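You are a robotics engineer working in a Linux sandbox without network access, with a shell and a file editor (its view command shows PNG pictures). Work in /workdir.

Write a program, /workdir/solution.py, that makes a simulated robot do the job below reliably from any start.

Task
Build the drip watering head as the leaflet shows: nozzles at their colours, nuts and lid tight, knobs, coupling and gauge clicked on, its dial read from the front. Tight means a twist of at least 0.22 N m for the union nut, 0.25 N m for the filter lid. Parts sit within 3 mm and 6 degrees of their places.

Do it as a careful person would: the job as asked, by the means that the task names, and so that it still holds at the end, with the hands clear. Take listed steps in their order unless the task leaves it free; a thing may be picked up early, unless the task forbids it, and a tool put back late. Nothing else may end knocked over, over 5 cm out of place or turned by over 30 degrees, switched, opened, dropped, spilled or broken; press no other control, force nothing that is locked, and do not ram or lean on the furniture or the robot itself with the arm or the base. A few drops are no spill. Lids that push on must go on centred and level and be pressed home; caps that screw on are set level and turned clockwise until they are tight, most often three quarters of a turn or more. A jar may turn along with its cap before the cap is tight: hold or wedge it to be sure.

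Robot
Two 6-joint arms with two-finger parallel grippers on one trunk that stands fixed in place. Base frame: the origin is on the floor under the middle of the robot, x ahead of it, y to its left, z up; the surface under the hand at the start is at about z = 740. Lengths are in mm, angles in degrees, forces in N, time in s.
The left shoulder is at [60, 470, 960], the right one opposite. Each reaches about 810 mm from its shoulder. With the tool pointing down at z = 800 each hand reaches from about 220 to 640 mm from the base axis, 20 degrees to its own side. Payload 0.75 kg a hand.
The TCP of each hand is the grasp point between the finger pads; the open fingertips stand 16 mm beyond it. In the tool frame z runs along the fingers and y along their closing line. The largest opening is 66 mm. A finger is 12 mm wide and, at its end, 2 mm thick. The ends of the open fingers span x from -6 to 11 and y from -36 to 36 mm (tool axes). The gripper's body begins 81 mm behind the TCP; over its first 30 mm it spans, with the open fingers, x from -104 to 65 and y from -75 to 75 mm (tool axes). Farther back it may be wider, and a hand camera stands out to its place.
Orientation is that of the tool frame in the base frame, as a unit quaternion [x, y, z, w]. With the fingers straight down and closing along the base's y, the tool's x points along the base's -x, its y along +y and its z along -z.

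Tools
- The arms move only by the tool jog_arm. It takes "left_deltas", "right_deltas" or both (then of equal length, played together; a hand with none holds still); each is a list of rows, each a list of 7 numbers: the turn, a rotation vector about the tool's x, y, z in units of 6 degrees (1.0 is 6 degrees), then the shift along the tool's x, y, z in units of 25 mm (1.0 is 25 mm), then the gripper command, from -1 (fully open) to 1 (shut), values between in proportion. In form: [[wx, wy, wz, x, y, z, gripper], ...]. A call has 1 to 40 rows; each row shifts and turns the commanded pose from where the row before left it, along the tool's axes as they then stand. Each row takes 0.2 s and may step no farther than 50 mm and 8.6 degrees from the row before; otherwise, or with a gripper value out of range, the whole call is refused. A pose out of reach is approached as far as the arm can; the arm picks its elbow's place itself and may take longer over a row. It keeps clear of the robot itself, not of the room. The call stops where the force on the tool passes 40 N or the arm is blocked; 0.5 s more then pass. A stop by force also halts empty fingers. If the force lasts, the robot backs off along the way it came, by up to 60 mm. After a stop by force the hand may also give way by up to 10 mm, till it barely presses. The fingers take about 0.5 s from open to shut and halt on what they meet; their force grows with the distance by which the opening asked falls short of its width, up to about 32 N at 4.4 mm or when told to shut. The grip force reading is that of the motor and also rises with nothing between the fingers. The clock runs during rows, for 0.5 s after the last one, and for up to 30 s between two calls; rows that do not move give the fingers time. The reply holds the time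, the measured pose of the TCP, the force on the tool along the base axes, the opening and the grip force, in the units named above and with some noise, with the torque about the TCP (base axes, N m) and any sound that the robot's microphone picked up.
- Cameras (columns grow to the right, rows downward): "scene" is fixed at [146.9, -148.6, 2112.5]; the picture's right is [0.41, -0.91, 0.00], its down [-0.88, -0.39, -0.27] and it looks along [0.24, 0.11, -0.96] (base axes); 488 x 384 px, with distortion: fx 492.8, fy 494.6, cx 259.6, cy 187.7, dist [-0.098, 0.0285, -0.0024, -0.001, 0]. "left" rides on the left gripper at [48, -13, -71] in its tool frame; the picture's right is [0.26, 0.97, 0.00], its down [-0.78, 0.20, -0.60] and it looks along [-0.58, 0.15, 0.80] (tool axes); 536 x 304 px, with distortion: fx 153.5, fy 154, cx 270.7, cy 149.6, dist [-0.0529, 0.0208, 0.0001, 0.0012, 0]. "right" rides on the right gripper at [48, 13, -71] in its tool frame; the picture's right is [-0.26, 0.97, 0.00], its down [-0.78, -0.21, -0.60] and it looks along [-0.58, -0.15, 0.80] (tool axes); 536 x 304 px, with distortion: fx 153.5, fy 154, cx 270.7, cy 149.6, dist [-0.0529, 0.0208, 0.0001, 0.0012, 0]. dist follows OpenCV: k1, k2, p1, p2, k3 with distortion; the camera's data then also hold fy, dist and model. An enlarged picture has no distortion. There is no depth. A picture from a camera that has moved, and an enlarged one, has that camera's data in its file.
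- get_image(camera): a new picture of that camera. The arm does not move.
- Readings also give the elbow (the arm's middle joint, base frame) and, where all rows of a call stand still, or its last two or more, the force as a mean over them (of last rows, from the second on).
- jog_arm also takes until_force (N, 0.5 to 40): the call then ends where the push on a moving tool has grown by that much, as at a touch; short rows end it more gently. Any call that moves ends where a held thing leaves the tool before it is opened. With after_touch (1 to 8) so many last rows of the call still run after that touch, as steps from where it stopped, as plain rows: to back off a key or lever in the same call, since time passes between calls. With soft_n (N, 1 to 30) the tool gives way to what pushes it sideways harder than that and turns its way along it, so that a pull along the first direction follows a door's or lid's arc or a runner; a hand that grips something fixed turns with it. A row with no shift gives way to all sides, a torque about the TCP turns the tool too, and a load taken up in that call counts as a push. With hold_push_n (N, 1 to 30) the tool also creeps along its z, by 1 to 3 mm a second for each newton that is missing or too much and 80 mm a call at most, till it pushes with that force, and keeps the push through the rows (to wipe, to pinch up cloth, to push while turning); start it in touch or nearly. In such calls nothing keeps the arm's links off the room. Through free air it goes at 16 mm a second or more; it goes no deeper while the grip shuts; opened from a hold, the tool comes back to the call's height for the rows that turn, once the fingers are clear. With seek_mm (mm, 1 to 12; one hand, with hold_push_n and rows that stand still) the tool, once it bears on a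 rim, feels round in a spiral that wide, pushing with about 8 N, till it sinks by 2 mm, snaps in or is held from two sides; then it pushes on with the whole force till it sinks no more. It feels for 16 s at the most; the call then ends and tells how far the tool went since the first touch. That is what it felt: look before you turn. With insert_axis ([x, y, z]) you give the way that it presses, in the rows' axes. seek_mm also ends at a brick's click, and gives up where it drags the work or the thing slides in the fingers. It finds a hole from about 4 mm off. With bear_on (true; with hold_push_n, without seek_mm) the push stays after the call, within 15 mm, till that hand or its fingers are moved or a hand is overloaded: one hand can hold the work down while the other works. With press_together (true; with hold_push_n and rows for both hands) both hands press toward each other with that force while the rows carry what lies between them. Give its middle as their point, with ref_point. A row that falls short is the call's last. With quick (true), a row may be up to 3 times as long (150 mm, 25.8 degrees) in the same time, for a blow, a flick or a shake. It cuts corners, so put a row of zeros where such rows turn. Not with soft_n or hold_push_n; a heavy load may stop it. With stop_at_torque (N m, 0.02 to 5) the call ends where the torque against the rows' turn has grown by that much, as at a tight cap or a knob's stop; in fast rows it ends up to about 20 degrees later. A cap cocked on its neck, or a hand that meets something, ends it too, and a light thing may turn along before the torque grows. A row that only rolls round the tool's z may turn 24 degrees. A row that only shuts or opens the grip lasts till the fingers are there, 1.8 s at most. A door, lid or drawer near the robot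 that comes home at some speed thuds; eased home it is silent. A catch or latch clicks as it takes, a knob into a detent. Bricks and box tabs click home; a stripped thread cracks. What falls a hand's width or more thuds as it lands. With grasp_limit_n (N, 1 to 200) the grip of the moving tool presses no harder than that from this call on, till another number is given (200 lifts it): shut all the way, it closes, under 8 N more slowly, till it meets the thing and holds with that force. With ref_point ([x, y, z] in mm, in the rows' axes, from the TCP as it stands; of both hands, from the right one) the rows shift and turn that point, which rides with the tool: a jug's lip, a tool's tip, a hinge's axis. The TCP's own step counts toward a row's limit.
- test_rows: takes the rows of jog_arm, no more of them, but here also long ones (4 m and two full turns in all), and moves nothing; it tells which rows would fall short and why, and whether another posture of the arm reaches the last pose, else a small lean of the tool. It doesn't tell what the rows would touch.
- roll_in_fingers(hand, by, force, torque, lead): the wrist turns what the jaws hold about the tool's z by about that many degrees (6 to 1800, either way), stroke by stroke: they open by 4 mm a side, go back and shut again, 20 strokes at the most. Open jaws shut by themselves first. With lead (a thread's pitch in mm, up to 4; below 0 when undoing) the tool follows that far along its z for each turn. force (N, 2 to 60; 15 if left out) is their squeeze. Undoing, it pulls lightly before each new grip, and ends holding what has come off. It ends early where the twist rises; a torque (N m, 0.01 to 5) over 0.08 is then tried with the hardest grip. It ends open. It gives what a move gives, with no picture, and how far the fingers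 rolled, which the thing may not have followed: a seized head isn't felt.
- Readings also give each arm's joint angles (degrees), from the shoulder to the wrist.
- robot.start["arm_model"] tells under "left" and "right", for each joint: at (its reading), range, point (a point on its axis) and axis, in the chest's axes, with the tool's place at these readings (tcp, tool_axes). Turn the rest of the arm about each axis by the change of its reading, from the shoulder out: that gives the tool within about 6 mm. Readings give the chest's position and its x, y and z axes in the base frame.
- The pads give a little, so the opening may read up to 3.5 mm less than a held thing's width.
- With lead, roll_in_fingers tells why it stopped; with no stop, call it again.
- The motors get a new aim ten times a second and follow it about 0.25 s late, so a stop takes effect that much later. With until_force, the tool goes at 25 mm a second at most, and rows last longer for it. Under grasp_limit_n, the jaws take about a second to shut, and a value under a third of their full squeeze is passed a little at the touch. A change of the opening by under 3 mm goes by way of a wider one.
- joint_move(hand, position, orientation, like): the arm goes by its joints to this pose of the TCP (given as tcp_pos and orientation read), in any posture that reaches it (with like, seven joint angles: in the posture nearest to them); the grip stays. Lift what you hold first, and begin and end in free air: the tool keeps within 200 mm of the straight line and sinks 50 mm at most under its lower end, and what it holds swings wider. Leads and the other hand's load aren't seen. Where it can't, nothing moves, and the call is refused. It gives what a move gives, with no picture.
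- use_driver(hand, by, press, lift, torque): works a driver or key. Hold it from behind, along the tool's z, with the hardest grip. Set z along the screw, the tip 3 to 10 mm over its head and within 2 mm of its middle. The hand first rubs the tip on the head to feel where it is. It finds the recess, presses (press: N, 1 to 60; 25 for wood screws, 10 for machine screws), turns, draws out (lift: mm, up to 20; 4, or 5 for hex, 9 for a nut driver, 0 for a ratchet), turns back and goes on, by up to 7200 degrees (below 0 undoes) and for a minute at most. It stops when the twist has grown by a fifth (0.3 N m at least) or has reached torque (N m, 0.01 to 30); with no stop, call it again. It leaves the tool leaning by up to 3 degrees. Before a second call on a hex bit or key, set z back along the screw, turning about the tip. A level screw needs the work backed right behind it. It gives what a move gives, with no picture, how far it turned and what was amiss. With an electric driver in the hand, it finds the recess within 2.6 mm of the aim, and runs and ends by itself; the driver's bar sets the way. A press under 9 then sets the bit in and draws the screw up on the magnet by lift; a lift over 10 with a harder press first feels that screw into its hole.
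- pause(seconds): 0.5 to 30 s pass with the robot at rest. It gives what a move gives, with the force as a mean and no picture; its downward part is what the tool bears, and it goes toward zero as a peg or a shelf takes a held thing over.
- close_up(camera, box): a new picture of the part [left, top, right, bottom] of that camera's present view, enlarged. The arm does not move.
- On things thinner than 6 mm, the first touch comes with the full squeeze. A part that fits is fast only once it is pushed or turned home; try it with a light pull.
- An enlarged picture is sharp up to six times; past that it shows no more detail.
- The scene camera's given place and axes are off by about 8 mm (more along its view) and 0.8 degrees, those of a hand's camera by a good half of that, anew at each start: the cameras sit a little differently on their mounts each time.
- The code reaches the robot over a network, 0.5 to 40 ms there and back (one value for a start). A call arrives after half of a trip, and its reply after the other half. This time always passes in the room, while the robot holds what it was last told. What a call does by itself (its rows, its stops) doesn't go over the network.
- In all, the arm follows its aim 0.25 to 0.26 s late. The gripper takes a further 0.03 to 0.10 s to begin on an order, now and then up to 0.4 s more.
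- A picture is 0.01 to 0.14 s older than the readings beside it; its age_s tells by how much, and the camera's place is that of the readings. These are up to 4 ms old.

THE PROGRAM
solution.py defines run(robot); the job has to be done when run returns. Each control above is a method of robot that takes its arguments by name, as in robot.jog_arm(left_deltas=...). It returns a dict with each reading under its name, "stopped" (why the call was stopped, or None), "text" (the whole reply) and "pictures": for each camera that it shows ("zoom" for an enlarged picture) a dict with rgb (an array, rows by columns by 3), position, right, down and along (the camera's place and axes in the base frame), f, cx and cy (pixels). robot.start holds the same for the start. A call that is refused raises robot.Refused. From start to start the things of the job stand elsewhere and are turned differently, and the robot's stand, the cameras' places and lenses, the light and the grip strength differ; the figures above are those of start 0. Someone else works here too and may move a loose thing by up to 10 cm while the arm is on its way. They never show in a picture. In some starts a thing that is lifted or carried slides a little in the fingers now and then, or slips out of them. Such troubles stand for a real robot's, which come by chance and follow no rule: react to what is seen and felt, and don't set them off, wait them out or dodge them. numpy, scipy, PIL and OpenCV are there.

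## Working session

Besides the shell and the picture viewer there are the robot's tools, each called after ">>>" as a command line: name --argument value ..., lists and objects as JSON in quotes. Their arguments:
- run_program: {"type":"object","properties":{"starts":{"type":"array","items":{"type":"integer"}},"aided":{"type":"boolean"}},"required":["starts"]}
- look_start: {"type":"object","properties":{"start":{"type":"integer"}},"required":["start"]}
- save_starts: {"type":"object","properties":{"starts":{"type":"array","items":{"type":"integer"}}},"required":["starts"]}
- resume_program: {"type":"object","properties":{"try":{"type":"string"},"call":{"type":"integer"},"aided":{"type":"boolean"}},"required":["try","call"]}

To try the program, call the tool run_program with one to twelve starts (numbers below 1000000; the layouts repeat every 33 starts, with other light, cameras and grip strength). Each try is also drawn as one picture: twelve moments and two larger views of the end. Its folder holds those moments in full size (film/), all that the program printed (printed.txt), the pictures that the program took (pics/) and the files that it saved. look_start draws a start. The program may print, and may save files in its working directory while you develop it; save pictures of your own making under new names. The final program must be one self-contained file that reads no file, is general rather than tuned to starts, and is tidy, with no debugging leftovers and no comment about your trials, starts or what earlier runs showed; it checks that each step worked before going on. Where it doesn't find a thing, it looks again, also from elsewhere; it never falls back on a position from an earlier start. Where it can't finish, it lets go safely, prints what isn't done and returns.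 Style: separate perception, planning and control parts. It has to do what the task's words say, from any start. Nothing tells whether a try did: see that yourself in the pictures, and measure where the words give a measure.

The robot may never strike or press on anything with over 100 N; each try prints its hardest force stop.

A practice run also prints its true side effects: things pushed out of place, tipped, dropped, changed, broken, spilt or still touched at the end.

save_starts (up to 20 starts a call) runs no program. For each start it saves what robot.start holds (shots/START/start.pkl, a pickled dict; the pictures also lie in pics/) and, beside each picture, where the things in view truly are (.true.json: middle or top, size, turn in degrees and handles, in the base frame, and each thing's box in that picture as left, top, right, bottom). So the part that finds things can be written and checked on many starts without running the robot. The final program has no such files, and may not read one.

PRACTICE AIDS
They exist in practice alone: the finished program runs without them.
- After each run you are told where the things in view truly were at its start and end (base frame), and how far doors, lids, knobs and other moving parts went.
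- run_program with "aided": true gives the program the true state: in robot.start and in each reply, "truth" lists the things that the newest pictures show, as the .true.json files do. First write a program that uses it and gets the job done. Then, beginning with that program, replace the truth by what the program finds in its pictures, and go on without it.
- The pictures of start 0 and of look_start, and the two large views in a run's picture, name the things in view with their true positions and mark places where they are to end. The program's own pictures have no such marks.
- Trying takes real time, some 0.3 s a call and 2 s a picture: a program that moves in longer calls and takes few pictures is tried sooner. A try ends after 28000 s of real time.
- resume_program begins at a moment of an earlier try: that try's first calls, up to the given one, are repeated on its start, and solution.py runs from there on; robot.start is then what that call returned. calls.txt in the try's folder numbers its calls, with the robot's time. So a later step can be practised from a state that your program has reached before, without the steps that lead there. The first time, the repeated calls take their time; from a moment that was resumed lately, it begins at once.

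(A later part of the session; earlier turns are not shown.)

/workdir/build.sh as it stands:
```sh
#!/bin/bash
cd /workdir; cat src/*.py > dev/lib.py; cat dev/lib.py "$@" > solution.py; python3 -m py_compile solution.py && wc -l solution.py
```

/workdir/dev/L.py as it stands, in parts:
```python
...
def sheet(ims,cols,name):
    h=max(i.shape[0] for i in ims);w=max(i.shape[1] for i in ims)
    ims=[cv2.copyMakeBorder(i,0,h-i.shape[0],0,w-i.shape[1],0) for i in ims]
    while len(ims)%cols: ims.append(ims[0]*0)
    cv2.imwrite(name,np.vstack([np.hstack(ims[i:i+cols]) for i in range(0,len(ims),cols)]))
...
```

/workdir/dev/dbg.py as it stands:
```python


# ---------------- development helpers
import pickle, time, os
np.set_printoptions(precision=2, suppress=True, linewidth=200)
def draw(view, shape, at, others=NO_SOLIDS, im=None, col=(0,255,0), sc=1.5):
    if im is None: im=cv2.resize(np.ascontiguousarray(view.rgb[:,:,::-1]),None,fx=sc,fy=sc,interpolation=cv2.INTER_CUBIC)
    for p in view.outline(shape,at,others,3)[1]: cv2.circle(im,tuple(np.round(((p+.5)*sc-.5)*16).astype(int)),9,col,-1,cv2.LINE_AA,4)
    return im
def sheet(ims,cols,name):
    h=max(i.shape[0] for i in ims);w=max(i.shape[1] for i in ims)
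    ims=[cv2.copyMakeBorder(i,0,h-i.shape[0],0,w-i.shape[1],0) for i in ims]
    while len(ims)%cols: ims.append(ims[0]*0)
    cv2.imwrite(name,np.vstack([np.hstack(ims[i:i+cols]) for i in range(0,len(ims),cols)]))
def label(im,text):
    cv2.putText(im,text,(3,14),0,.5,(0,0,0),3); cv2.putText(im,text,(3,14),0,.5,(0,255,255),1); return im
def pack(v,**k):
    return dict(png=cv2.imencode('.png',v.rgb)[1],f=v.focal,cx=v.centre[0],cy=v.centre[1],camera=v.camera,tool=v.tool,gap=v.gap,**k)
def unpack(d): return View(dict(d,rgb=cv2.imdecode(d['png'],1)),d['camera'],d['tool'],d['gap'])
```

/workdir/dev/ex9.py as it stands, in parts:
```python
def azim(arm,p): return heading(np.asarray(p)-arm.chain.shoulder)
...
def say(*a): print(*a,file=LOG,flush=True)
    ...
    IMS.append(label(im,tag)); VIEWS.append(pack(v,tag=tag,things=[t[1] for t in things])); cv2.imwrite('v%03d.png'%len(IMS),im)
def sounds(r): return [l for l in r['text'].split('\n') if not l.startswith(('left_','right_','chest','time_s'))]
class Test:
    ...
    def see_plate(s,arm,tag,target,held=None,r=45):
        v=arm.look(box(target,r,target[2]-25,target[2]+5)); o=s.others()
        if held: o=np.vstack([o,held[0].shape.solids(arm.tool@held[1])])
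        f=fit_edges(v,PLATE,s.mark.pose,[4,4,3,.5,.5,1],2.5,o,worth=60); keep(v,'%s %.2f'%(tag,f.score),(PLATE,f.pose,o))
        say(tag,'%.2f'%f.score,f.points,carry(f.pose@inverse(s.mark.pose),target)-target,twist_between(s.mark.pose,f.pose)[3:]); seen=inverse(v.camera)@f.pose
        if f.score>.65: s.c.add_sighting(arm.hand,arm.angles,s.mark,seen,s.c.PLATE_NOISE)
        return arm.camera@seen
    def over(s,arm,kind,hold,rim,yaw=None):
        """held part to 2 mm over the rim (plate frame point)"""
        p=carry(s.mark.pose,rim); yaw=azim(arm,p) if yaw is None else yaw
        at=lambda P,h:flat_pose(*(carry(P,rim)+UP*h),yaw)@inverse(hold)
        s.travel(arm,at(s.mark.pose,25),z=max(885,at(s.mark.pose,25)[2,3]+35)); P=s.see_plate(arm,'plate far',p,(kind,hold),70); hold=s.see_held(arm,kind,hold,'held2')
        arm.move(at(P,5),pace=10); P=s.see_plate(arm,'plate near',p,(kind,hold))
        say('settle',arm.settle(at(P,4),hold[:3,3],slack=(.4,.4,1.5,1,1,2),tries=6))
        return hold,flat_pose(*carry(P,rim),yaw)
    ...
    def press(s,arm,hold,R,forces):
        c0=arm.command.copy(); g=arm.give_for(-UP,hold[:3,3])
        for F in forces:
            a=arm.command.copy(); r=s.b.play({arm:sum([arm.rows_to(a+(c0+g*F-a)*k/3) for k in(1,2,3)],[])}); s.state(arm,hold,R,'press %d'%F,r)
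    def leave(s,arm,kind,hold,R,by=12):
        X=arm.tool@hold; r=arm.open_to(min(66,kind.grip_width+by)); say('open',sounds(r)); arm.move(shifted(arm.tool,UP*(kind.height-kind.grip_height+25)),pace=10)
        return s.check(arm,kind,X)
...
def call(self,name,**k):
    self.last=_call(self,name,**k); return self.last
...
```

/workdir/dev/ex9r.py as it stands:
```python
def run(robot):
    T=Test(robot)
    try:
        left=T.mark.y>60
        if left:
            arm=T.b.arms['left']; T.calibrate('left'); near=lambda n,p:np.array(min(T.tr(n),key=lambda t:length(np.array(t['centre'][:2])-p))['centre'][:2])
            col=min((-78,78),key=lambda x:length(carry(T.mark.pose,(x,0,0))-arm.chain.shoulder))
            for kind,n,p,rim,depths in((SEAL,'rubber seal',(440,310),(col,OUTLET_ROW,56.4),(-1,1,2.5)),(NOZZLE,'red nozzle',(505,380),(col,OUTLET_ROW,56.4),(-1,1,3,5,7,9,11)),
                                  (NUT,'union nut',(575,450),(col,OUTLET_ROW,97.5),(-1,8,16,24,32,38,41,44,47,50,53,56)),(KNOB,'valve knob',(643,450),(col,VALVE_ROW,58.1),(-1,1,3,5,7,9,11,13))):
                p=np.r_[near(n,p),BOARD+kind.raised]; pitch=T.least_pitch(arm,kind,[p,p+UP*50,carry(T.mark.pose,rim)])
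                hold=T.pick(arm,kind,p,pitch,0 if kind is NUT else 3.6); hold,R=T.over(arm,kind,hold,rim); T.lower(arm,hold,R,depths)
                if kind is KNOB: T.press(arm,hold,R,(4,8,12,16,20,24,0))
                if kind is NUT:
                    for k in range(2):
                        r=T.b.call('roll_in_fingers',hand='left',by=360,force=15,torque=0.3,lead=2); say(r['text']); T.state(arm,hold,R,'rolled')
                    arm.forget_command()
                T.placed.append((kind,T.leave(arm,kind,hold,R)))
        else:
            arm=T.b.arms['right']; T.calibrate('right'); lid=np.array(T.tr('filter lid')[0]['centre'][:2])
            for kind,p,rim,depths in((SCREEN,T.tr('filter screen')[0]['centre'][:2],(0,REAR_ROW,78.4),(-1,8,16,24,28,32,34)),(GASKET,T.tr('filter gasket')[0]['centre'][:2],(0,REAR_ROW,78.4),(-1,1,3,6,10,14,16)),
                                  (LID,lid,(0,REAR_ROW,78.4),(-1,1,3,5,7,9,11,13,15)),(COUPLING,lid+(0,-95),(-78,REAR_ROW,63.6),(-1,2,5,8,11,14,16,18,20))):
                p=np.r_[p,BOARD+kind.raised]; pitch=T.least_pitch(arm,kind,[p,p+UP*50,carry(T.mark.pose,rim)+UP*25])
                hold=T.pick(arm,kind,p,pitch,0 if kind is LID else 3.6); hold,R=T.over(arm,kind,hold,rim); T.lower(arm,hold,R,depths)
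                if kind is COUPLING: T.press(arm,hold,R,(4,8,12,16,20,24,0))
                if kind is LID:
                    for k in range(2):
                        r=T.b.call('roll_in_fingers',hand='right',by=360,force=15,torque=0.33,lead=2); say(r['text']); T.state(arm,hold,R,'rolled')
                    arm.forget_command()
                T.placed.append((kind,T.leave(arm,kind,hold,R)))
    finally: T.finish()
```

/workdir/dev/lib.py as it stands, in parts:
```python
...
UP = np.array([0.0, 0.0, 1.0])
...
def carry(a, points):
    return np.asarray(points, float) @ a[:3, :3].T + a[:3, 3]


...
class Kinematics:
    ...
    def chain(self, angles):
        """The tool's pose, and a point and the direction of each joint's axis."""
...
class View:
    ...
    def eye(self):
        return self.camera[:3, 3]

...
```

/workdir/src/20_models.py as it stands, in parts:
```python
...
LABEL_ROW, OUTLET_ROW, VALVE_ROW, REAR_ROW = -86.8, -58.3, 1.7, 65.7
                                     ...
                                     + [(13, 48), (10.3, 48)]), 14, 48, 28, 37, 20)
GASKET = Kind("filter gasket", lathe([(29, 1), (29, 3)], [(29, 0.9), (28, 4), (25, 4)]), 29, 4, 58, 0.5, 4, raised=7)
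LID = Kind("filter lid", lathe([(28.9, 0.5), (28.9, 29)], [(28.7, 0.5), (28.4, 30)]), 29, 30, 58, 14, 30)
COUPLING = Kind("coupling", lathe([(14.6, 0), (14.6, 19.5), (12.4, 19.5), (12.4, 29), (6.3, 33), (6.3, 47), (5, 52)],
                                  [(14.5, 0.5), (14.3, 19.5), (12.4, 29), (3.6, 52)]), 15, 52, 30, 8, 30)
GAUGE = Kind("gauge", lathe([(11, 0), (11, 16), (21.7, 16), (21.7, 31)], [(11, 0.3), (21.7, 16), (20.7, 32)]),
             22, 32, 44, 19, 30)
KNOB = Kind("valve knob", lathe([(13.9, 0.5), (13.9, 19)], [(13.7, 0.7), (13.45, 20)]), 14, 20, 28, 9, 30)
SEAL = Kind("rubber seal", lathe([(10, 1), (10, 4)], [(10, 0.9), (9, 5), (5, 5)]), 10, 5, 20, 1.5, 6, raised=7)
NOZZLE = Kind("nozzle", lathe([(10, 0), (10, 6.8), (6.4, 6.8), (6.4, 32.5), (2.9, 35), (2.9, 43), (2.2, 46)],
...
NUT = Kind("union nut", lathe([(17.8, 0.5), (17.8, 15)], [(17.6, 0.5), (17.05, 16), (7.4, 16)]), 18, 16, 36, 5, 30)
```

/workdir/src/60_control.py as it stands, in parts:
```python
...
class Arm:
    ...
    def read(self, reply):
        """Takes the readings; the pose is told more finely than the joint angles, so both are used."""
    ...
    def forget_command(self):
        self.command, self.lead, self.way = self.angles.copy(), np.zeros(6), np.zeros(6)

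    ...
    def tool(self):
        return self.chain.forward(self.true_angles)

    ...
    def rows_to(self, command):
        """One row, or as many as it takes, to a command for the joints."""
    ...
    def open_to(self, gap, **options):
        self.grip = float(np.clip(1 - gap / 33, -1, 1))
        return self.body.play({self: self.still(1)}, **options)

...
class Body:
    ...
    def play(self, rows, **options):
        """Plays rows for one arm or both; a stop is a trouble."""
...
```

```bash
cd /workdir; cat runs/018_start11/log.txt | cut -c1-260
```

```text
left 0.85
left 0.82
left 0.85
left 0.85
=== pick rubber seal [439. 315. 755.] pitch 0
rubber seal far 0.81 98 [-1.07 -3.52 -0.52]
near 0.97 203 [ 0.03 -0.31 -1.27]
settle [ 0.48 -0.23 -2.38  0.32 -0.09 -0.3 ]
sink [0.21 0.36 0.   0.17 0.03 0.23]
at 0.99 231 [-0.06 -0.06  0.37]
true miss [0.16 0.27 0.37 0.17 0.03 0.23]
closed 18.0 4.3 ["left joints allow a turn about the tool's z of: [170.0, -170.0]"] [ 0.29  0.08  0.6   0.14 -0.06 -0.  ]
18.0 4.4
held 0.96 165 change(tool) [-0.25  0.51 -0.64 -0.18 -0.78  0.  ] gap 18.0 4.5
plate far 0.91 246 [-1.25 -0.21  0.95] [-0.09  0.02 -0.05]
held2 0.99 171 change(tool) [ 0.04 -0.01 -0.01 -0.22  0.04 -0.  ] gap 18.0 4.6
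plate near 0.93 237 [-0.67 -0.21  1.07] [-0.17  0.39 -0.11]
settle [-0.05 -0.05 -0.48 -0.17  0.22 -0.2 ]
cmd --1.0 part-rim [-0.82  0.13  0.08] tilt 0.1 F [-2.5  1.7  5.5] gap 18.0 4 ["left joints allow a turn about the tool's z of: [170.0, -180.0]"]
cmd -1.0 part-rim [-0.35 -0.38  0.02] tilt 0.1 F [-6.2  4.9  9.4] gap 18.0 4 ["left joints allow a turn about the tool's z of: [170.0, -180.0]"]
cmd -2.5 part-rim [ 0.22 -0.82  0.1 ] tilt 0.3 F [-7.4  5.7 10.4] gap 18.0 4 ["left joints allow a turn about the tool's z of: [170.0, -180.0]"]
open ["left joints allow a turn about the tool's z of: [170.0, -180.0]"]
after 0.89 289 [-0.45 -0.27  0.76] [-0.07 -0.08 -0.11]
PLACED rubber seal 0.70 [-80.1  -64.07  68.43] tilt 7.0
=== pick nozzle [504. 384. 748.] pitch 0
nozzle far 0.95 83 [ 3.1  -4.21 -3.26]
near 0.93 137 [-0.16 -0.27  1.95]
settle [-0.19 -0.42 -0.2  -0.33 -0.09  0.2 ]
sink [ 0.65  0.57  1.14  0.07 -0.23 -0.19]
at 0.79 134 [-0.59 -0.33 -0.28]
true miss [-0.01  0.2   0.87  0.07 -0.23 -0.19]
closed 11.6 17.9 ["left joints allow a turn about the tool's z of: [170.0, -180.0]"] [-0.19 -0.23  1.46  0.09 -0.07 -0.12]
11.6 18.6
held 0.90 86 change(tool) [-0.32  0.62 -2.46 -1.26 -2.38  0.01] gap 11.6 18.9
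plate far 0.91 262 [-0.45 -0.58  0.64] [ 0.16  0.06 -0.01]
held2 0.88 85 change(tool) [-0.13  0.06  0.45  0.1   0.2   0.  ] gap 11.6 18.1
plate near 0.96 245 [-0.39  0.01  0.49] [-0.12 -0.11 -0.08]
settle [-0.1  -0.05 -1.23 -0.14  0.17 -0.08]
cmd --1.0 part-rim [ 0.53 -0.16  1.39] tilt 0.3 F [ 0.8 -1.6  5.4] gap 11.6 18 ["left joints allow a turn about the tool's z of: [170.0, -180.0]"]
cmd -1.0 part-rim [ 0.33 -0.04 -0.73] tilt 0.1 F [-6.7  6.8  3.4] gap 11.6 18 ["left joints allow a turn about the tool's z of: [170.0, -180.0]"]
cmd -3.0 part-rim [ 0.72 -0.05 -3.22] tilt 0.1 F [-1.5  0.5  3.6] gap 11.6 18 ["left joints allow a turn about the tool's z of: [170.0, -180.0]"]
cmd -5.0 part-rim [ 0.62  0.39 -5.43] tilt 0.1 F [-2.   1.9  2.7] gap 11.6 18 ["left joints allow a turn about the tool's z of: [170.0, -180.0]"]
cmd -7.0 part-rim [ 0.62  0.12 -6.12] tilt 0.1 F [ 5.2 -4.1 12.7] gap 11.6 18 ["left joints allow a turn about the tool's z of: [170.0, -180.0]"]
cmd -9.0 part-rim [ 1.25 -0.48 -6.32] tilt 0.4 F [ 0.  -0.7 12.7] gap 11.6 18 ["left joints allow a turn about the tool's z of: [170.0, -180.0]"]
cmd -11.0 part-rim [ 1.17 -0.59 -6.15] tilt 0.4 F [-2.5  3.8 13.3] gap 11.6 18 ["left joints allow a turn about the tool's z of: [170.0, -180.0]"]
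open ["left joints allow a turn about the tool's z of: [170.0, -180.0]"]
after 0.91 303 [-0.1   0.25  0.55] [ 0.01 -0.1   0.02]
PLACED nozzle 0.88 [-77.54 -57.12  46.91] tilt 0.6
=== pick union nut [575. 459. 748.] pitch 0
union nut far 0.88 139 [ 1.91 -6.    2.8 ]
near 0.94 232 [-0.09 -0.42 -1.05]
settle [-1.34 -0.46 -0.74 -0.61  0.33  0.03]
sink [ 0.61  1.19  0.95  0.25 -0.15  0.14]
at 0.93 251 [-0.05 -0.18 -0.55]
true miss [ 0.52  0.95  0.41  0.25 -0.15  0.14]
closed 35.4 22.6 ["left joints allow a turn about the tool's z of: [170.0, -170.0]"] [ 0.82  0.15  0.89  0.24 -0.22  0.08]
35.4 23.1
held 0.98 220 change(tool) [-0.32 -0.14 -0.34 -0.42 -0.43  0.  ] gap 35.4 22.6
plate far 0.89 246 [ 0.07 -0.14 -0.12] [-0.12 -0.16  0.03]
held2 0.98 221 change(tool) [ 0.01 -0.03 -0.05  0.1  -0.06  0.  ] gap 35.4 23.0
plate near 0.89 279 [-0.39 -0.14  0.48] [ 0.03 -0.13  0.03]
settle [ 0.29  0.17 -1.67  0.61 -0.1   0.01]
cmd --1.0 part-rim [0.96 0.31 1.46] tilt 0.3 F [-4.5  4.6  2.2] gap 35.4 23 ["left joints allow a turn about the tool's z of: [170.0, -180.0]"]
cmd -8.0 part-rim [ 1.02 -0.41 -7.78] tilt 0.2 F [ 2.3 -1.3  5.3] gap 35.4 23 ["left joints allow a turn about the tool's z of: [170.0, -180.0]"]
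cmd -16.0 part-rim [  0.76  -0.32 -15.25] tilt 0.2 F [ 3.6 -1.2  4.6] gap 35.4 22 ["left joints allow a turn about the tool's z of: [170.0, -180.0]"]
cmd -24.0 part-rim [  1.23  -0.5  -22.82] tilt 0.2 F [ 2.  -1.8  5.4] gap 35.4 23 ["left joints allow a turn about the tool's z of: [170.0, -180.0]"]
cmd -32.0 part-rim [  0.76  -0.18 -32.49] tilt 0.2 F [ 1.1 -1.   4.5] gap 35.4 23 ["left joints allow a turn about the tool's z of: [170.0, -180.0]"]
cmd -38.0 part-rim [  0.61  -0.6  -37.59] tilt 0.2 F [ 1.9 -1.6  4.3] gap 35.4 23 ["left joints allow a turn about the tool's z of: [170.0, -180.0]"]
cmd -41.0 part-rim [  0.42  -0.48 -39.87] tilt 0.1 F [-1.6  2.3  7.2] gap 35.4 23 ["left joints allow a turn about the tool's z of: [170.0, -180.0]"]
cmd -44.0 part-rim [  0.03  -0.25 -42.52] tilt 0.1 F [-2.   1.7  7.3] gap 35.4 22 ["left joints allow a turn about the tool's z of: [170.0, -180.0]"]
cmd -47.0 part-rim [  0.18  -0.32 -42.64] tilt 0.1 F [-3.8  4.4 16.2] gap 35.4 23 ["left joints allow a turn about the tool's z of: [170.0, -180.0]"]
time_s: 190.1
left_tcp_pos: [342.8, 180.7, 803.6]
left_orientation: [0.983, -0.183, -0.003, -0.019]
left_wrist_force: [1.5, -2.1, 2.2]
left_mean force: [2.09, -2.69, 2.06]
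left_torque: [0.2, 0.09, -0.04]
left_finger_gap: 66.1
left_grasp_force: 0.0
left_joint angles: [46.5, 26.2, 0.0, 105.6, -2.1, 49.7, -153.3]
left_elbow: [188.0, 335.0, 1203.2]
right_tcp_pos: [299.7, -399.5, 976.6]
right_orientation: [-0.128, 0.992, 0.008, -0.001]
right_wrist_force: [0.8, -0.4, -0.6]
right_mean force: [-0.09, -0.1, -0.04]
right_torque: [0.03, -0.02, 0.0]
right_finger_gap: 66.1
right_grasp_force: 0.1
right_joint angles: [15.7, -18.2, 0.0, 125.1, 1.0, 73.1, 0.6]
right_elbow: [24.1, -480.0, 1264.2]
chest position: [0.0, -0.0, 960.0]
chest axes: [[1.0, 0.0, 0.0], [0.0, 1.0, 0.0], [0.0, 0.0, 1.0]]
fingers rolled: 275.0
strokes: 5
rolled part-rim [  0.74  -0.81 -55.41] tilt 0.9 F [ 1.5 -2.1  2.2] gap 66.1 0 
time_s: 261.0
left_tcp_pos: [342.0, 181.6, 784.5]
left_orientation: [0.925, -0.379, -0.01, -0.028]
left_wrist_force: [-1.5, 0.1, 4.1]
left_mean force: [-1.2, 1.11, 3.73]
left_torque: [0.26, 0.1, -0.05]
left_finger_gap: 66.1
left_grasp_force: 0.1
left_joint angles: [46.8, 28.9, 0.0, 105.5, -3.3, 48.0, -175.6]
left_elbow: [194.8, 326.0, 1194.2]
right_tcp_pos: [299.7, -399.5, 976.6]
right_orientation: [-0.129, 0.992, 0.008, -0.001]
right_wrist_force: [-0.7, 1.0, -0.2]
right_mean force: [0.06, -0.04, -0.16]
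right_torque: [0.0, -0.02, 0.04]
right_finger_gap: 66.1
right_grasp_force: 0.0
right_joint angles: [15.7, -18.2, 0.0, 125.1, 1.0, 73.1, 0.6]
right_elbow: [24.1, -480.0, 1264.2]
chest position: [0.0, -0.0, 960.0]
chest axes: [[1.0, 0.0, 0.0], [0.0, 1.0, 0.0], [0.0, 0.0, 1.0]]
fingers rolled: 182.0
strokes: 4
rolled part-rim [  0.37   0.86 -74.47] tilt 2.0 F [-1.5  0.1  4.1] gap 66.1 0 
open ["left joints allow a turn about the tool's z of: [0.0, -350.0]"]
```

```bash
cd /workdir; cat runs/018_start25/log.txt | cut -c1-220
```

```text
right 0.82
right 0.87
right 0.83
right 0.87
=== pick filter screen [ 643. -281.  748.] pitch 12
filter screen far 0.92 277 [ 0.15  3.9  -0.44]
near 0.94 425 [-0.19 -0.14 -0.48]
settle [ 0.41 -0.51  1.35  0.25  0.32  0.31]
sink [ 0.78 -0.13 -0.06  0.19 -0.18  0.17]
at 0.96 442 [-0.06  0.18 -0.08]
true miss [ 0.67 -0.   -0.14  0.19 -0.18  0.17]
closed 26.9 17.9 ["right joints allow a turn about the tool's z of: [170.0, -170.0]"] [ 0.3   0.28  0.9   0.07 -0.32  0.13]
26.9 17.6
held 0.96 399 change(tool) [ 0.41 -0.58 -1.54  0.99 -0.27 -0.21] gap 26.9 17.7
plate far 0.80 724 [-0.36 -0.08  0.81] [0.05 0.17 0.03]
held2 0.94 399 change(tool) [ 0.07 -0.08 -0.02  0.07  0.11 -0.02] gap 26.9 18.0
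plate near 0.80 628 [-0.62 -0.33  0.59] [-0.03  0.2   0.13]
settle [ 0.25 -0.16 -1.28 -0.03 -0.35 -0.43]
cmd --1.0 part-rim [-1.06 -0.45  0.47] tilt 0.4 F [0.7 2.1 4.5] gap 26.9 18 ["right joints allow a turn about the tool's z of: [180.0, -170.0]"]
cmd -8.0 part-rim [-1.44 -0.64 -8.65] tilt 0.5 F [-0.8 -0.2  4.3] gap 26.9 18 ["right joints allow a turn about the tool's z of: [180.0, -170.0]"]
cmd -16.0 part-rim [ -1.64  -1.09 -17.63] tilt 0.6 F [-1.8 -3.9  2.7] gap 26.9 17 ["right joints allow a turn about the tool's z of: [180.0, -170.0]"]
cmd -24.0 part-rim [ -1.55  -0.56 -24.33] tilt 0.4 F [-0.4 -0.9  3.6] gap 26.9 18 ["right joints allow a turn about the tool's z of: [180.0, -170.0]"]
cmd -28.0 part-rim [ -0.59  -0.83 -30.02] tilt 0.2 F [0.7 3.2 1.6] gap 26.9 18 ["right joints allow a turn about the tool's z of: [180.0, -170.0]"]
cmd -32.0 part-rim [ -0.96  -0.64 -31.9 ] tilt 0.2 F [-2.4 -6.1  3.4] gap 26.9 17 ["right joints allow a turn about the tool's z of: [180.0, -170.0]"]
cmd -34.0 part-rim [ -0.97   0.11 -35.09] tilt 0.2 F [ -6.1 -13.6   1.3] gap 26.9 18 ["right joints allow a turn about the tool's z of: [180.0, -170.0]"]
open ["right joints allow a turn about the tool's z of: [180.0, -170.0]"]
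after 0.74 562 [-0.79 -0.2   0.84] [0.05 0.2  0.18]
PLACED filter screen 0.70 [ 0.31 65.81 41.13] tilt 0.8
=== pick filter gasket [ 455. -260.  755.] pitch 0
filter gasket far 0.90 221 [0.81 3.11 0.89]
near 0.91 350 [-0.3   0.25 -0.44]
settle [-0.13  0.18 -3.21  0.12  0.34  0.18]
sink [-0.67 -0.4   0.3  -0.22 -0.16  0.27]
at 0.89 367 [-0.03 -0.27 -0.19]
true miss [-0.75 -0.59  0.11 -0.22 -0.16  0.27]
closed 58.1 4.0 ["right joints allow a turn about the tool's z of: [170.0, -170.0]"] [-1.05 -0.32  0.54 -0.2  -0.2   0.24]
58.1 4.6
```

```bash
cd /workdir; cat > dev/sh.py <<'EOF'
import sys,cv2,glob; sys.path.insert(0,'dev')
from L import *
ims=[]
for a in sys.argv[2:]:
    if ':' in a:
        d,r=a.split(':')
        for part in r.split(','):
            lo,hi=(part.split('-')*2)[:2]; ims+=[cv2.imread('runs/%s/v%03d.png'%(d,i)) for i in range(int(lo),int(hi)+1)]
    else: ims.append(cv2.imread(a))
sheet([i for i in ims if i is not None],int(sys.argv[1]),'dev/t.png')
EOF
ls runs/018_start25/*.png runs/018_start11/v*.png | wc -l; python3 dev/sh.py 3 018_start25:3,4,7,9,11,12 018_start11:3,4,7,9,13,18
```

```text
38
```

View /workdir/dev/t.png

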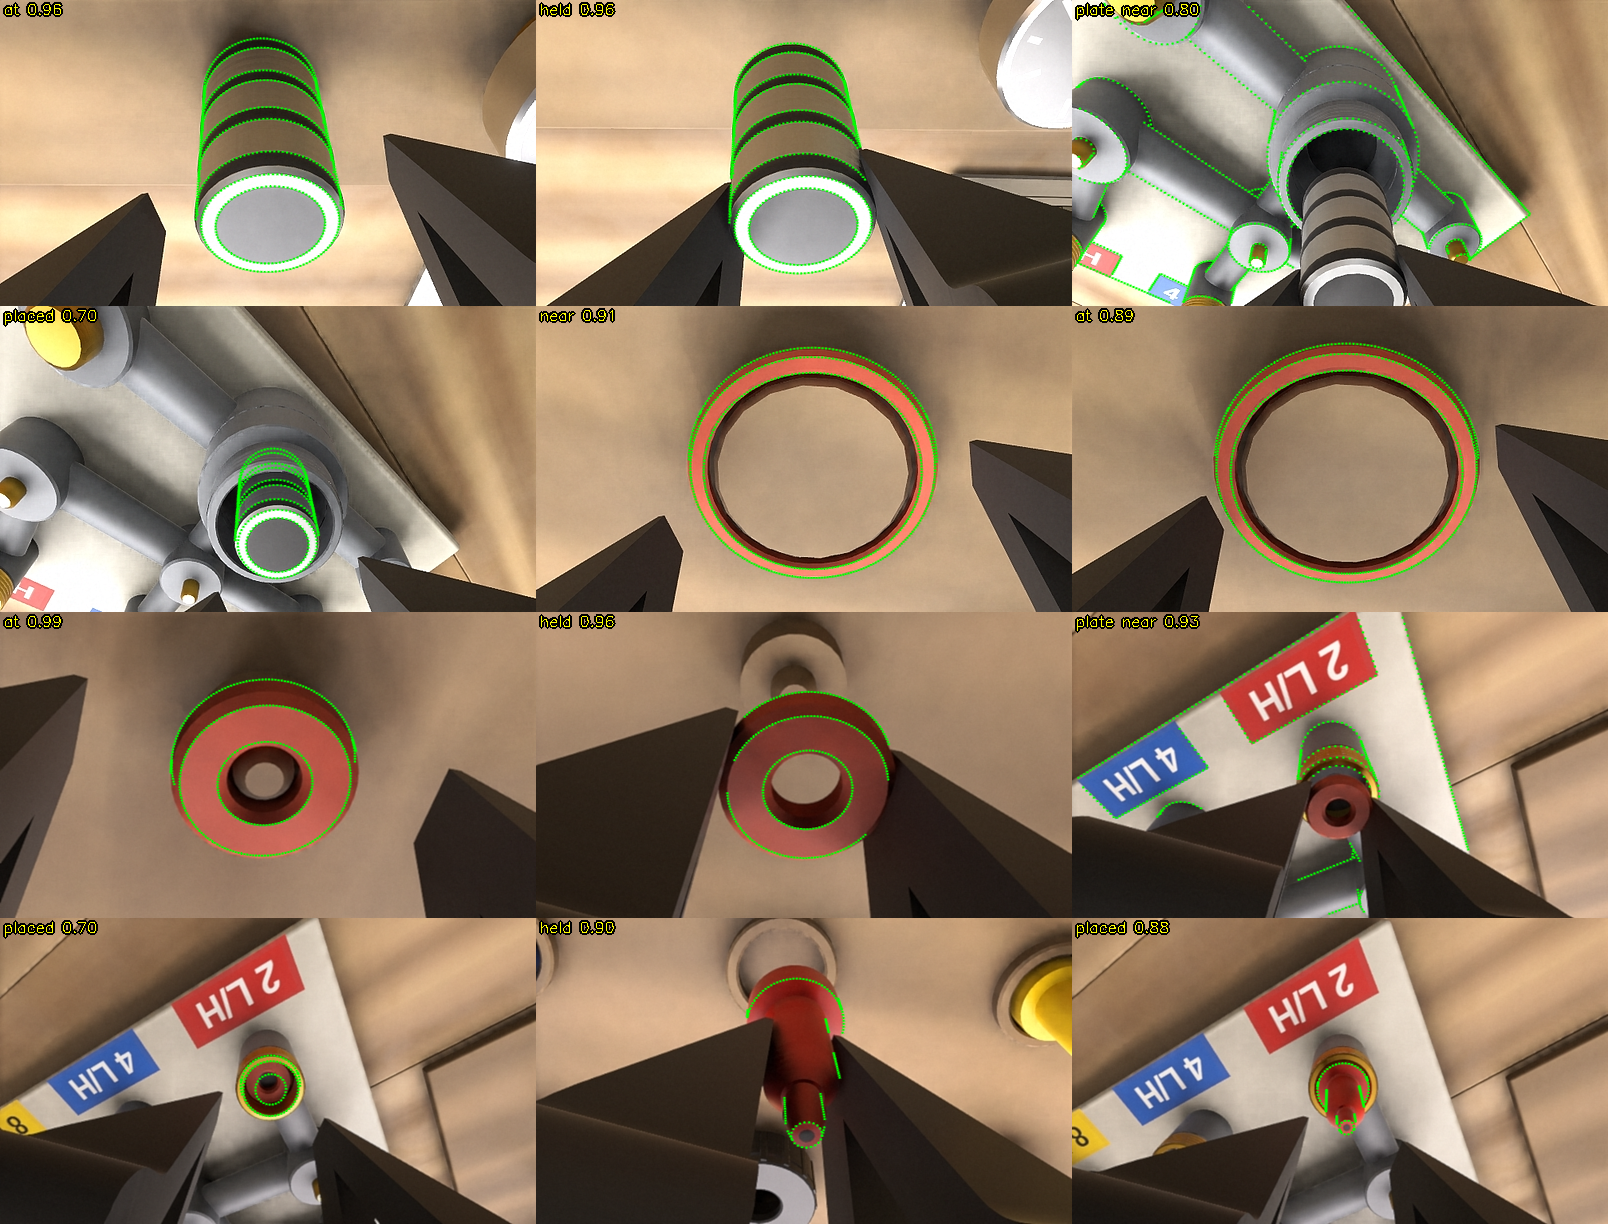

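```bash
cd /workdir
python3 - <<'EOF'
s=open('src/20_models.py').read()
s=s.replace("29, 4, 58, 0.5, 4, raised=7","29, 4, 58, 1.8, 4, raised=7").replace("10, 5, 20, 1.5, 6, raised=7","10, 5, 20, 2.3, 6, raised=7")
open('src/20_models.py','w').write(s)
s=open('dev/ex9.py').read()
s=s.replace("('left_','right_','chest','time_s')","('left_','right_','chest','time_s','left joints','right joints')")
s=s.replace("    def leave(s","""    def screw(s,arm,hold,R,tag):
        e=np.eye(6)[5]*np.sign(arm.chain.chain(arm.angles)[2][5]@arm.tool[:3,2]); q0=arm.angles@e; g0=arm.command@e-q0
        def note(t,r): X=arm.tool@hold; say(t,'q %.1f c-q %.2f Tz %.2f'%(arm.angles@e-q0,(arm.command-arm.angles)@e-g0,arm.torque[2]),(X-R)[:3,3],arm.force,'gap %.1f %.0f'%(arm.gap,arm.squeeze),sounds(r))
        def turn(step,n,**k):
            rows=sum([arm.rows_to(arm.command+e*step) for i in range(n)],[]); r=s.b.call('jog_arm',**{arm.hand+'_deltas':rows},**k)
            if r['stopped']: say(r['stopped']); arm.forget_command()
            return r
        tight=False
        for stroke in range(3):
            while arm.angles@e<145 and not tight:
                r=turn(5,4); note('turn',r); tight=(arm.command-arm.angles)@e-g0>.7
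            if tight: break
            arm.open_to(66); turn(-8,37); q0-=296; r=arm.open_to(0); note('regrip',r)
        s.see_plate(arm,'tight',R[:3,3]-UP*30)
        for k in range(6): note('more',turn(1.5,1))
        r=arm.open_to(0,grasp_limit_n=200); note('hard',r)
        for k in range(12): note('more',turn(1.5+k//3,1))
        arm.command[5]=arm.angles[5]-0; s.b.play({arm:[[0,0,-((arm.command0 if 0 else 0)),0,0,0,arm.grip]]}) if 0 else None
    def leave(s""")
s=s.replace("""        arm.command[5]=arm.angles[5]-0; s.b.play({arm:[[0,0,-((arm.command0 if 0 else 0)),0,0,0,arm.grip]]}) if 0 else None
""","""        note('ease',turn(-((arm.command-arm.angles)@e-g0)/2,2))
""")
s=s.replace("p=carry(s.mark.pose,rim); yaw=azim(arm,p) if yaw is None else yaw","p=carry(s.mark.pose,rim); yaw=azim(arm,p)+(yaw or 0)")
open('dev/ex9.py','w').write(s)
s=open('dev/ex9r.py').read()
import re
s=re.sub(r"                    for k in range\(2\):\n.*\n                    arm.forget_command\(\)\n","                    T.press(arm,hold,R,(2,)); T.screw(arm,hold,R,kind.name)\n",s)
s=s.replace("T.over(arm,kind,hold,rim)","T.over(arm,kind,hold,rim,140 if kind in(NUT,LID) else 0)")
s=s.replace("(-1,8,16,24,32,38,41,44,47,50,53,56)","(-1,20,38,41,44,47)").replace("(-1,8,16,24,28,32,34)","(-1,16,30,34,36)").replace("(-1,1,3,5,7,9,11)),","(-1,3,7)),")
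s=s.replace("(-1,2,5,8,11,14,16,18,20))):","(-1,2,5,8,11,14,16,18,20)),(GAUGE,lid+(88,-45),(78,REAR_ROW,57.6),(-1,2,4,6,8,10,12,14))):").replace("if kind is COUPLING:","if kind in(COUPLING,GAUGE):")
open('dev/ex9r.py','w').write(s)
EOF
./build.sh dev/dbg.py dev/ex9.py dev/ex9r.py
```

```text
986 solution.py
```

>>> run_program --starts '[11,25]' --aided true

```text
start 11: the program ran to its end; ended at 179 s after 152 calls; force stops 0; side effects: none; picture: runs/019_start11/film.png
truly, at the start (base frame, mm): manifold plate middle [394.0, 100.0, 779.0], turned -94.0 degrees; rubber seal middle [440.0, 455.0, 757.0], turned -91.0 degrees; red nozzle middle [504.0, 384.0, 771.0], turned -91.0 degrees; rubber seal middle [439.0, 385.0, 757.0], turned -91.0 degrees; blue nozzle middle [504.0, 314.0, 771.0], turned -91.0 degrees; rubber seal middle [439.0, 315.0, 757.0], turned -91.0 degrees; yellow nozzle middle [505.0, 454.0, 771.0], turned -91.0 degrees; filter screen middle [599.0, 183.0, 764.0], turned 169.0 degrees; filter gasket middle [430.0, -209.0, 757.0], turned -87.0 degrees; union nut middle [575.0, 459.0, 756.0], turned -91.0 degrees; valve knob middle [643.0, 453.0, 758.0], turned -91.0 degrees; union nut middle [574.0, 384.0, 756.0], turned -91.0 degrees; valve knob middle [650.0, 395.0, 758.0], turned -117.0 degrees; union nut middle [574.0, 309.0, 756.0], turned -91.0 degrees; valve knob middle [660.0, 308.0, 758.0], turned 141.0 degrees; filter lid middle [514.0, -114.0, 763.0], turned -87.0 degrees
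truly, at the end (base frame, mm): manifold plate middle [393.0, 100.0, 779.0], turned -94.0 degrees; rubber seal middle [440.0, 455.0, 757.0], turned -91.0 degrees; red nozzle middle [340.0, 182.0, 814.0], turned -125.0 degrees; rubber seal middle [439.0, 385.0, 757.0], turned -91.0 degrees; blue nozzle middle [504.0, 314.0, 771.0], turned -91.0 degrees; rubber seal middle [340.0, 181.0, 788.0], turned -112.0 degrees; yellow nozzle middle [505.0, 454.0, 771.0], turned -91.0 degrees; filter screen middle [599.0, 183.0, 764.0], turned 169.0 degrees; filter gasket middle [430.0, -209.0, 757.0], turned -87.0 degrees; union nut middle [341.0, 182.0, 802.0], turned -57.0 degrees; valve knob middle [400.0, 178.0, 798.0], turned -128.0 degrees; union nut middle [574.0, 384.0, 756.0], turned -91.0 degrees; valve knob middle [650.0, 395.0, 758.0], turned -117.0 degrees; union nut middle [574.0, 309.0, 756.0], turned -91.0 degrees; valve knob middle [660.0, 308.0, 758.0], turned 141.0 degrees; filter lid middle [514.0, -114.0, 763.0], turned -87.0 degrees

start 25: the program crashed; ended at 72 s after 55 calls; force stops 0; side effects: none; picture: runs/019_start25/film.png
truly, at the start (base frame, mm): manifold plate middle [363.0, 45.0, 779.0], turned 98.0 degrees; rubber seal middle [440.0, 400.0, 757.0], turned -90.0 degrees; red nozzle middle [522.0, 347.0, 771.0], turned -162.0 degrees; rubber seal middle [440.0, 330.0, 757.0], turned -90.0 degrees; blue nozzle middle [521.0, 278.0, 771.0], turned 134.0 degrees; rubber seal middle [440.0, 260.0, 757.0], turned -90.0 degrees; yellow nozzle middle [505.0, 400.0, 771.0], turned -90.0 degrees; filter screen middle [643.0, -281.0, 772.0], turned 87.0 degrees; filter gasket middle [455.0, -260.0, 757.0], turned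 -90.0 degrees; union nut middle [591.0, 391.0, 756.0], turned 80.0 degrees; valve knob middle [643.0, 400.0, 758.0], turned -90.0 degrees; union nut middle [575.0, 330.0, 756.0], turned -90.0 degrees; valve knob middle [657.0, 332.0, 758.0], turned -40.0 degrees; union nut middle [575.0, 255.0, 756.0], turned -90.0 degrees; valve knob middle [643.0, 260.0, 758.0], turned -90.0 degrees; filter lid middle [545.0, -170.0, 763.0], turned -90.0 degrees
truly, at the end (base frame, mm): manifold plate middle [363.0, 45.0, 779.0], turned 98.0 degrees; rubber seal middle [440.0, 400.0, 757.0], turned -90.0 degrees; red nozzle middle [522.0, 347.0, 771.0], turned -162.0 degrees; rubber seal middle [440.0, 330.0, 757.0], turned -90.0 degrees; blue nozzle middle [521.0, 278.0, 771.0], turned 134.0 degrees; rubber seal middle [440.0, 260.0, 757.0], turned -90.0 degrees; yellow nozzle middle [505.0, 400.0, 771.0], turned -90.0 degrees; filter screen middle [298.0, 36.0, 806.0], turned 134.0 degrees; filter gasket middle [454.0, -260.0, 757.0], turned -90.0 degrees; union nut middle [591.0, 391.0, 756.0], turned 80.0 degrees; valve knob middle [643.0, 400.0, 758.0], turned -90.0 degrees; union nut middle [575.0, 330.0, 756.0], turned -90.0 degrees; valve knob middle [657.0, 332.0, 758.0], turned -40.0 degrees; union nut middle [575.0, 255.0, 756.0], turned -90.0 degrees; valve knob middle [643.0, 260.0, 758.0], turned -90.0 degrees; filter lid middle [545.0, -170.0, 763.0], turned -90.0 degrees
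Traceback (most recent call last):
  File "solution.py", line 981, in run
    hold=T.pick(arm,kind,p,pitch,0 if kind is LID else 3.6); hold,R=T.over(arm,kind,hold,rim,140 if kind in(NUT,LID) else 0); T.lower(arm,hold,R,depths)
  File "solution.py", line 904, in pick
    arm.move(shifted(arm.tool,UP*25),pace=6); return s.see_held(arm,kind,hold,'held')
    ~~~~~~~~^^^^^^^^^^^^^^^^^^^^^^^^^^^^^^^^
  File "solution.py", line 709, in move
    self.body.move({self: self.straight(goals)}, pace, rest)
    ~~~~~~~~~~~~~~^^^^^^^^^^^^^^^^^^^^^^^^^^^^^^^^^^^^^^^^^^
  File "solution.py", line 813, in move
    self.play({arm: arm.rows_through(arm.way_through(some, pace)) + (arm.relax() if rest else [])
    ~~~~~~~~~^^^^^^^^^^^^^^^^^^^^^^^^^^^^^^^^^^^^^^^^^^^^^^^^^^^^^^^^^^^^^^^^^^^^^^^^^^^^^^^^^^^^
  File "solution.py", line 808, in play
    raise Trouble(reply["stopped"])
<run_path>.Trouble: stopped in row 4 (right hand): the held thing left the tool; the commanded pose is now the measured one
```

```bash
cd /workdir; ls src dev runs; wc -l src/*.py dev/ex9*.py
```

```text
dev:
L.py
ba0.py
ba1.py
ba2.py
cal.pkl
cal1.py
cal2.py
dbg.py
edge0.py
ex1.py
ex2.py
ex3.py
ex4.py
ex5.py
ex6.py
ex7.py
ex7r.py
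ex8.py
ex9.py
ex9r.py
exlib.py
fing1.py
fing2.py
fing3.py
fing4.py
fr1.py
fr2.py
fr3.py
fr4.py
fr5.py
fr6.py
fr7.py
kin0.py
lib.py
m1.png
m2.png
m3.png
m4.png
mont.py
mounts.pkl
par.pkl
par2.pkl
poses0.pkl
prof.py
rect.py
sh.py
t.png
t1.py
t2.png
tile.py
tmp.py
v1.py

runs:
002_start1
004_start7
005_start0
006_start0
006_start11
006_start16
006_start25
007_start11
007_start29
007_start44
008_start11
008_start29
009_start0
010_start3
011_start3
012_start16
012_start3
012_start8
013_start3
013_start8
014_start3
015_start3
016_start16
016_start3
017_start3
018_start11
018_start25
019_start11
019_start25

src:
10_geometry.py
20_models.py
30_vision.py
40_calibration.py
60_control.py
  172 src/10_geometry.py
  144 src/20_models.py
  173 src/30_vision.py
  105 src/40_calibration.py
  222 src/60_control.py
  125 dev/ex9.py
   26 dev/ex9r.py
  967 total
```

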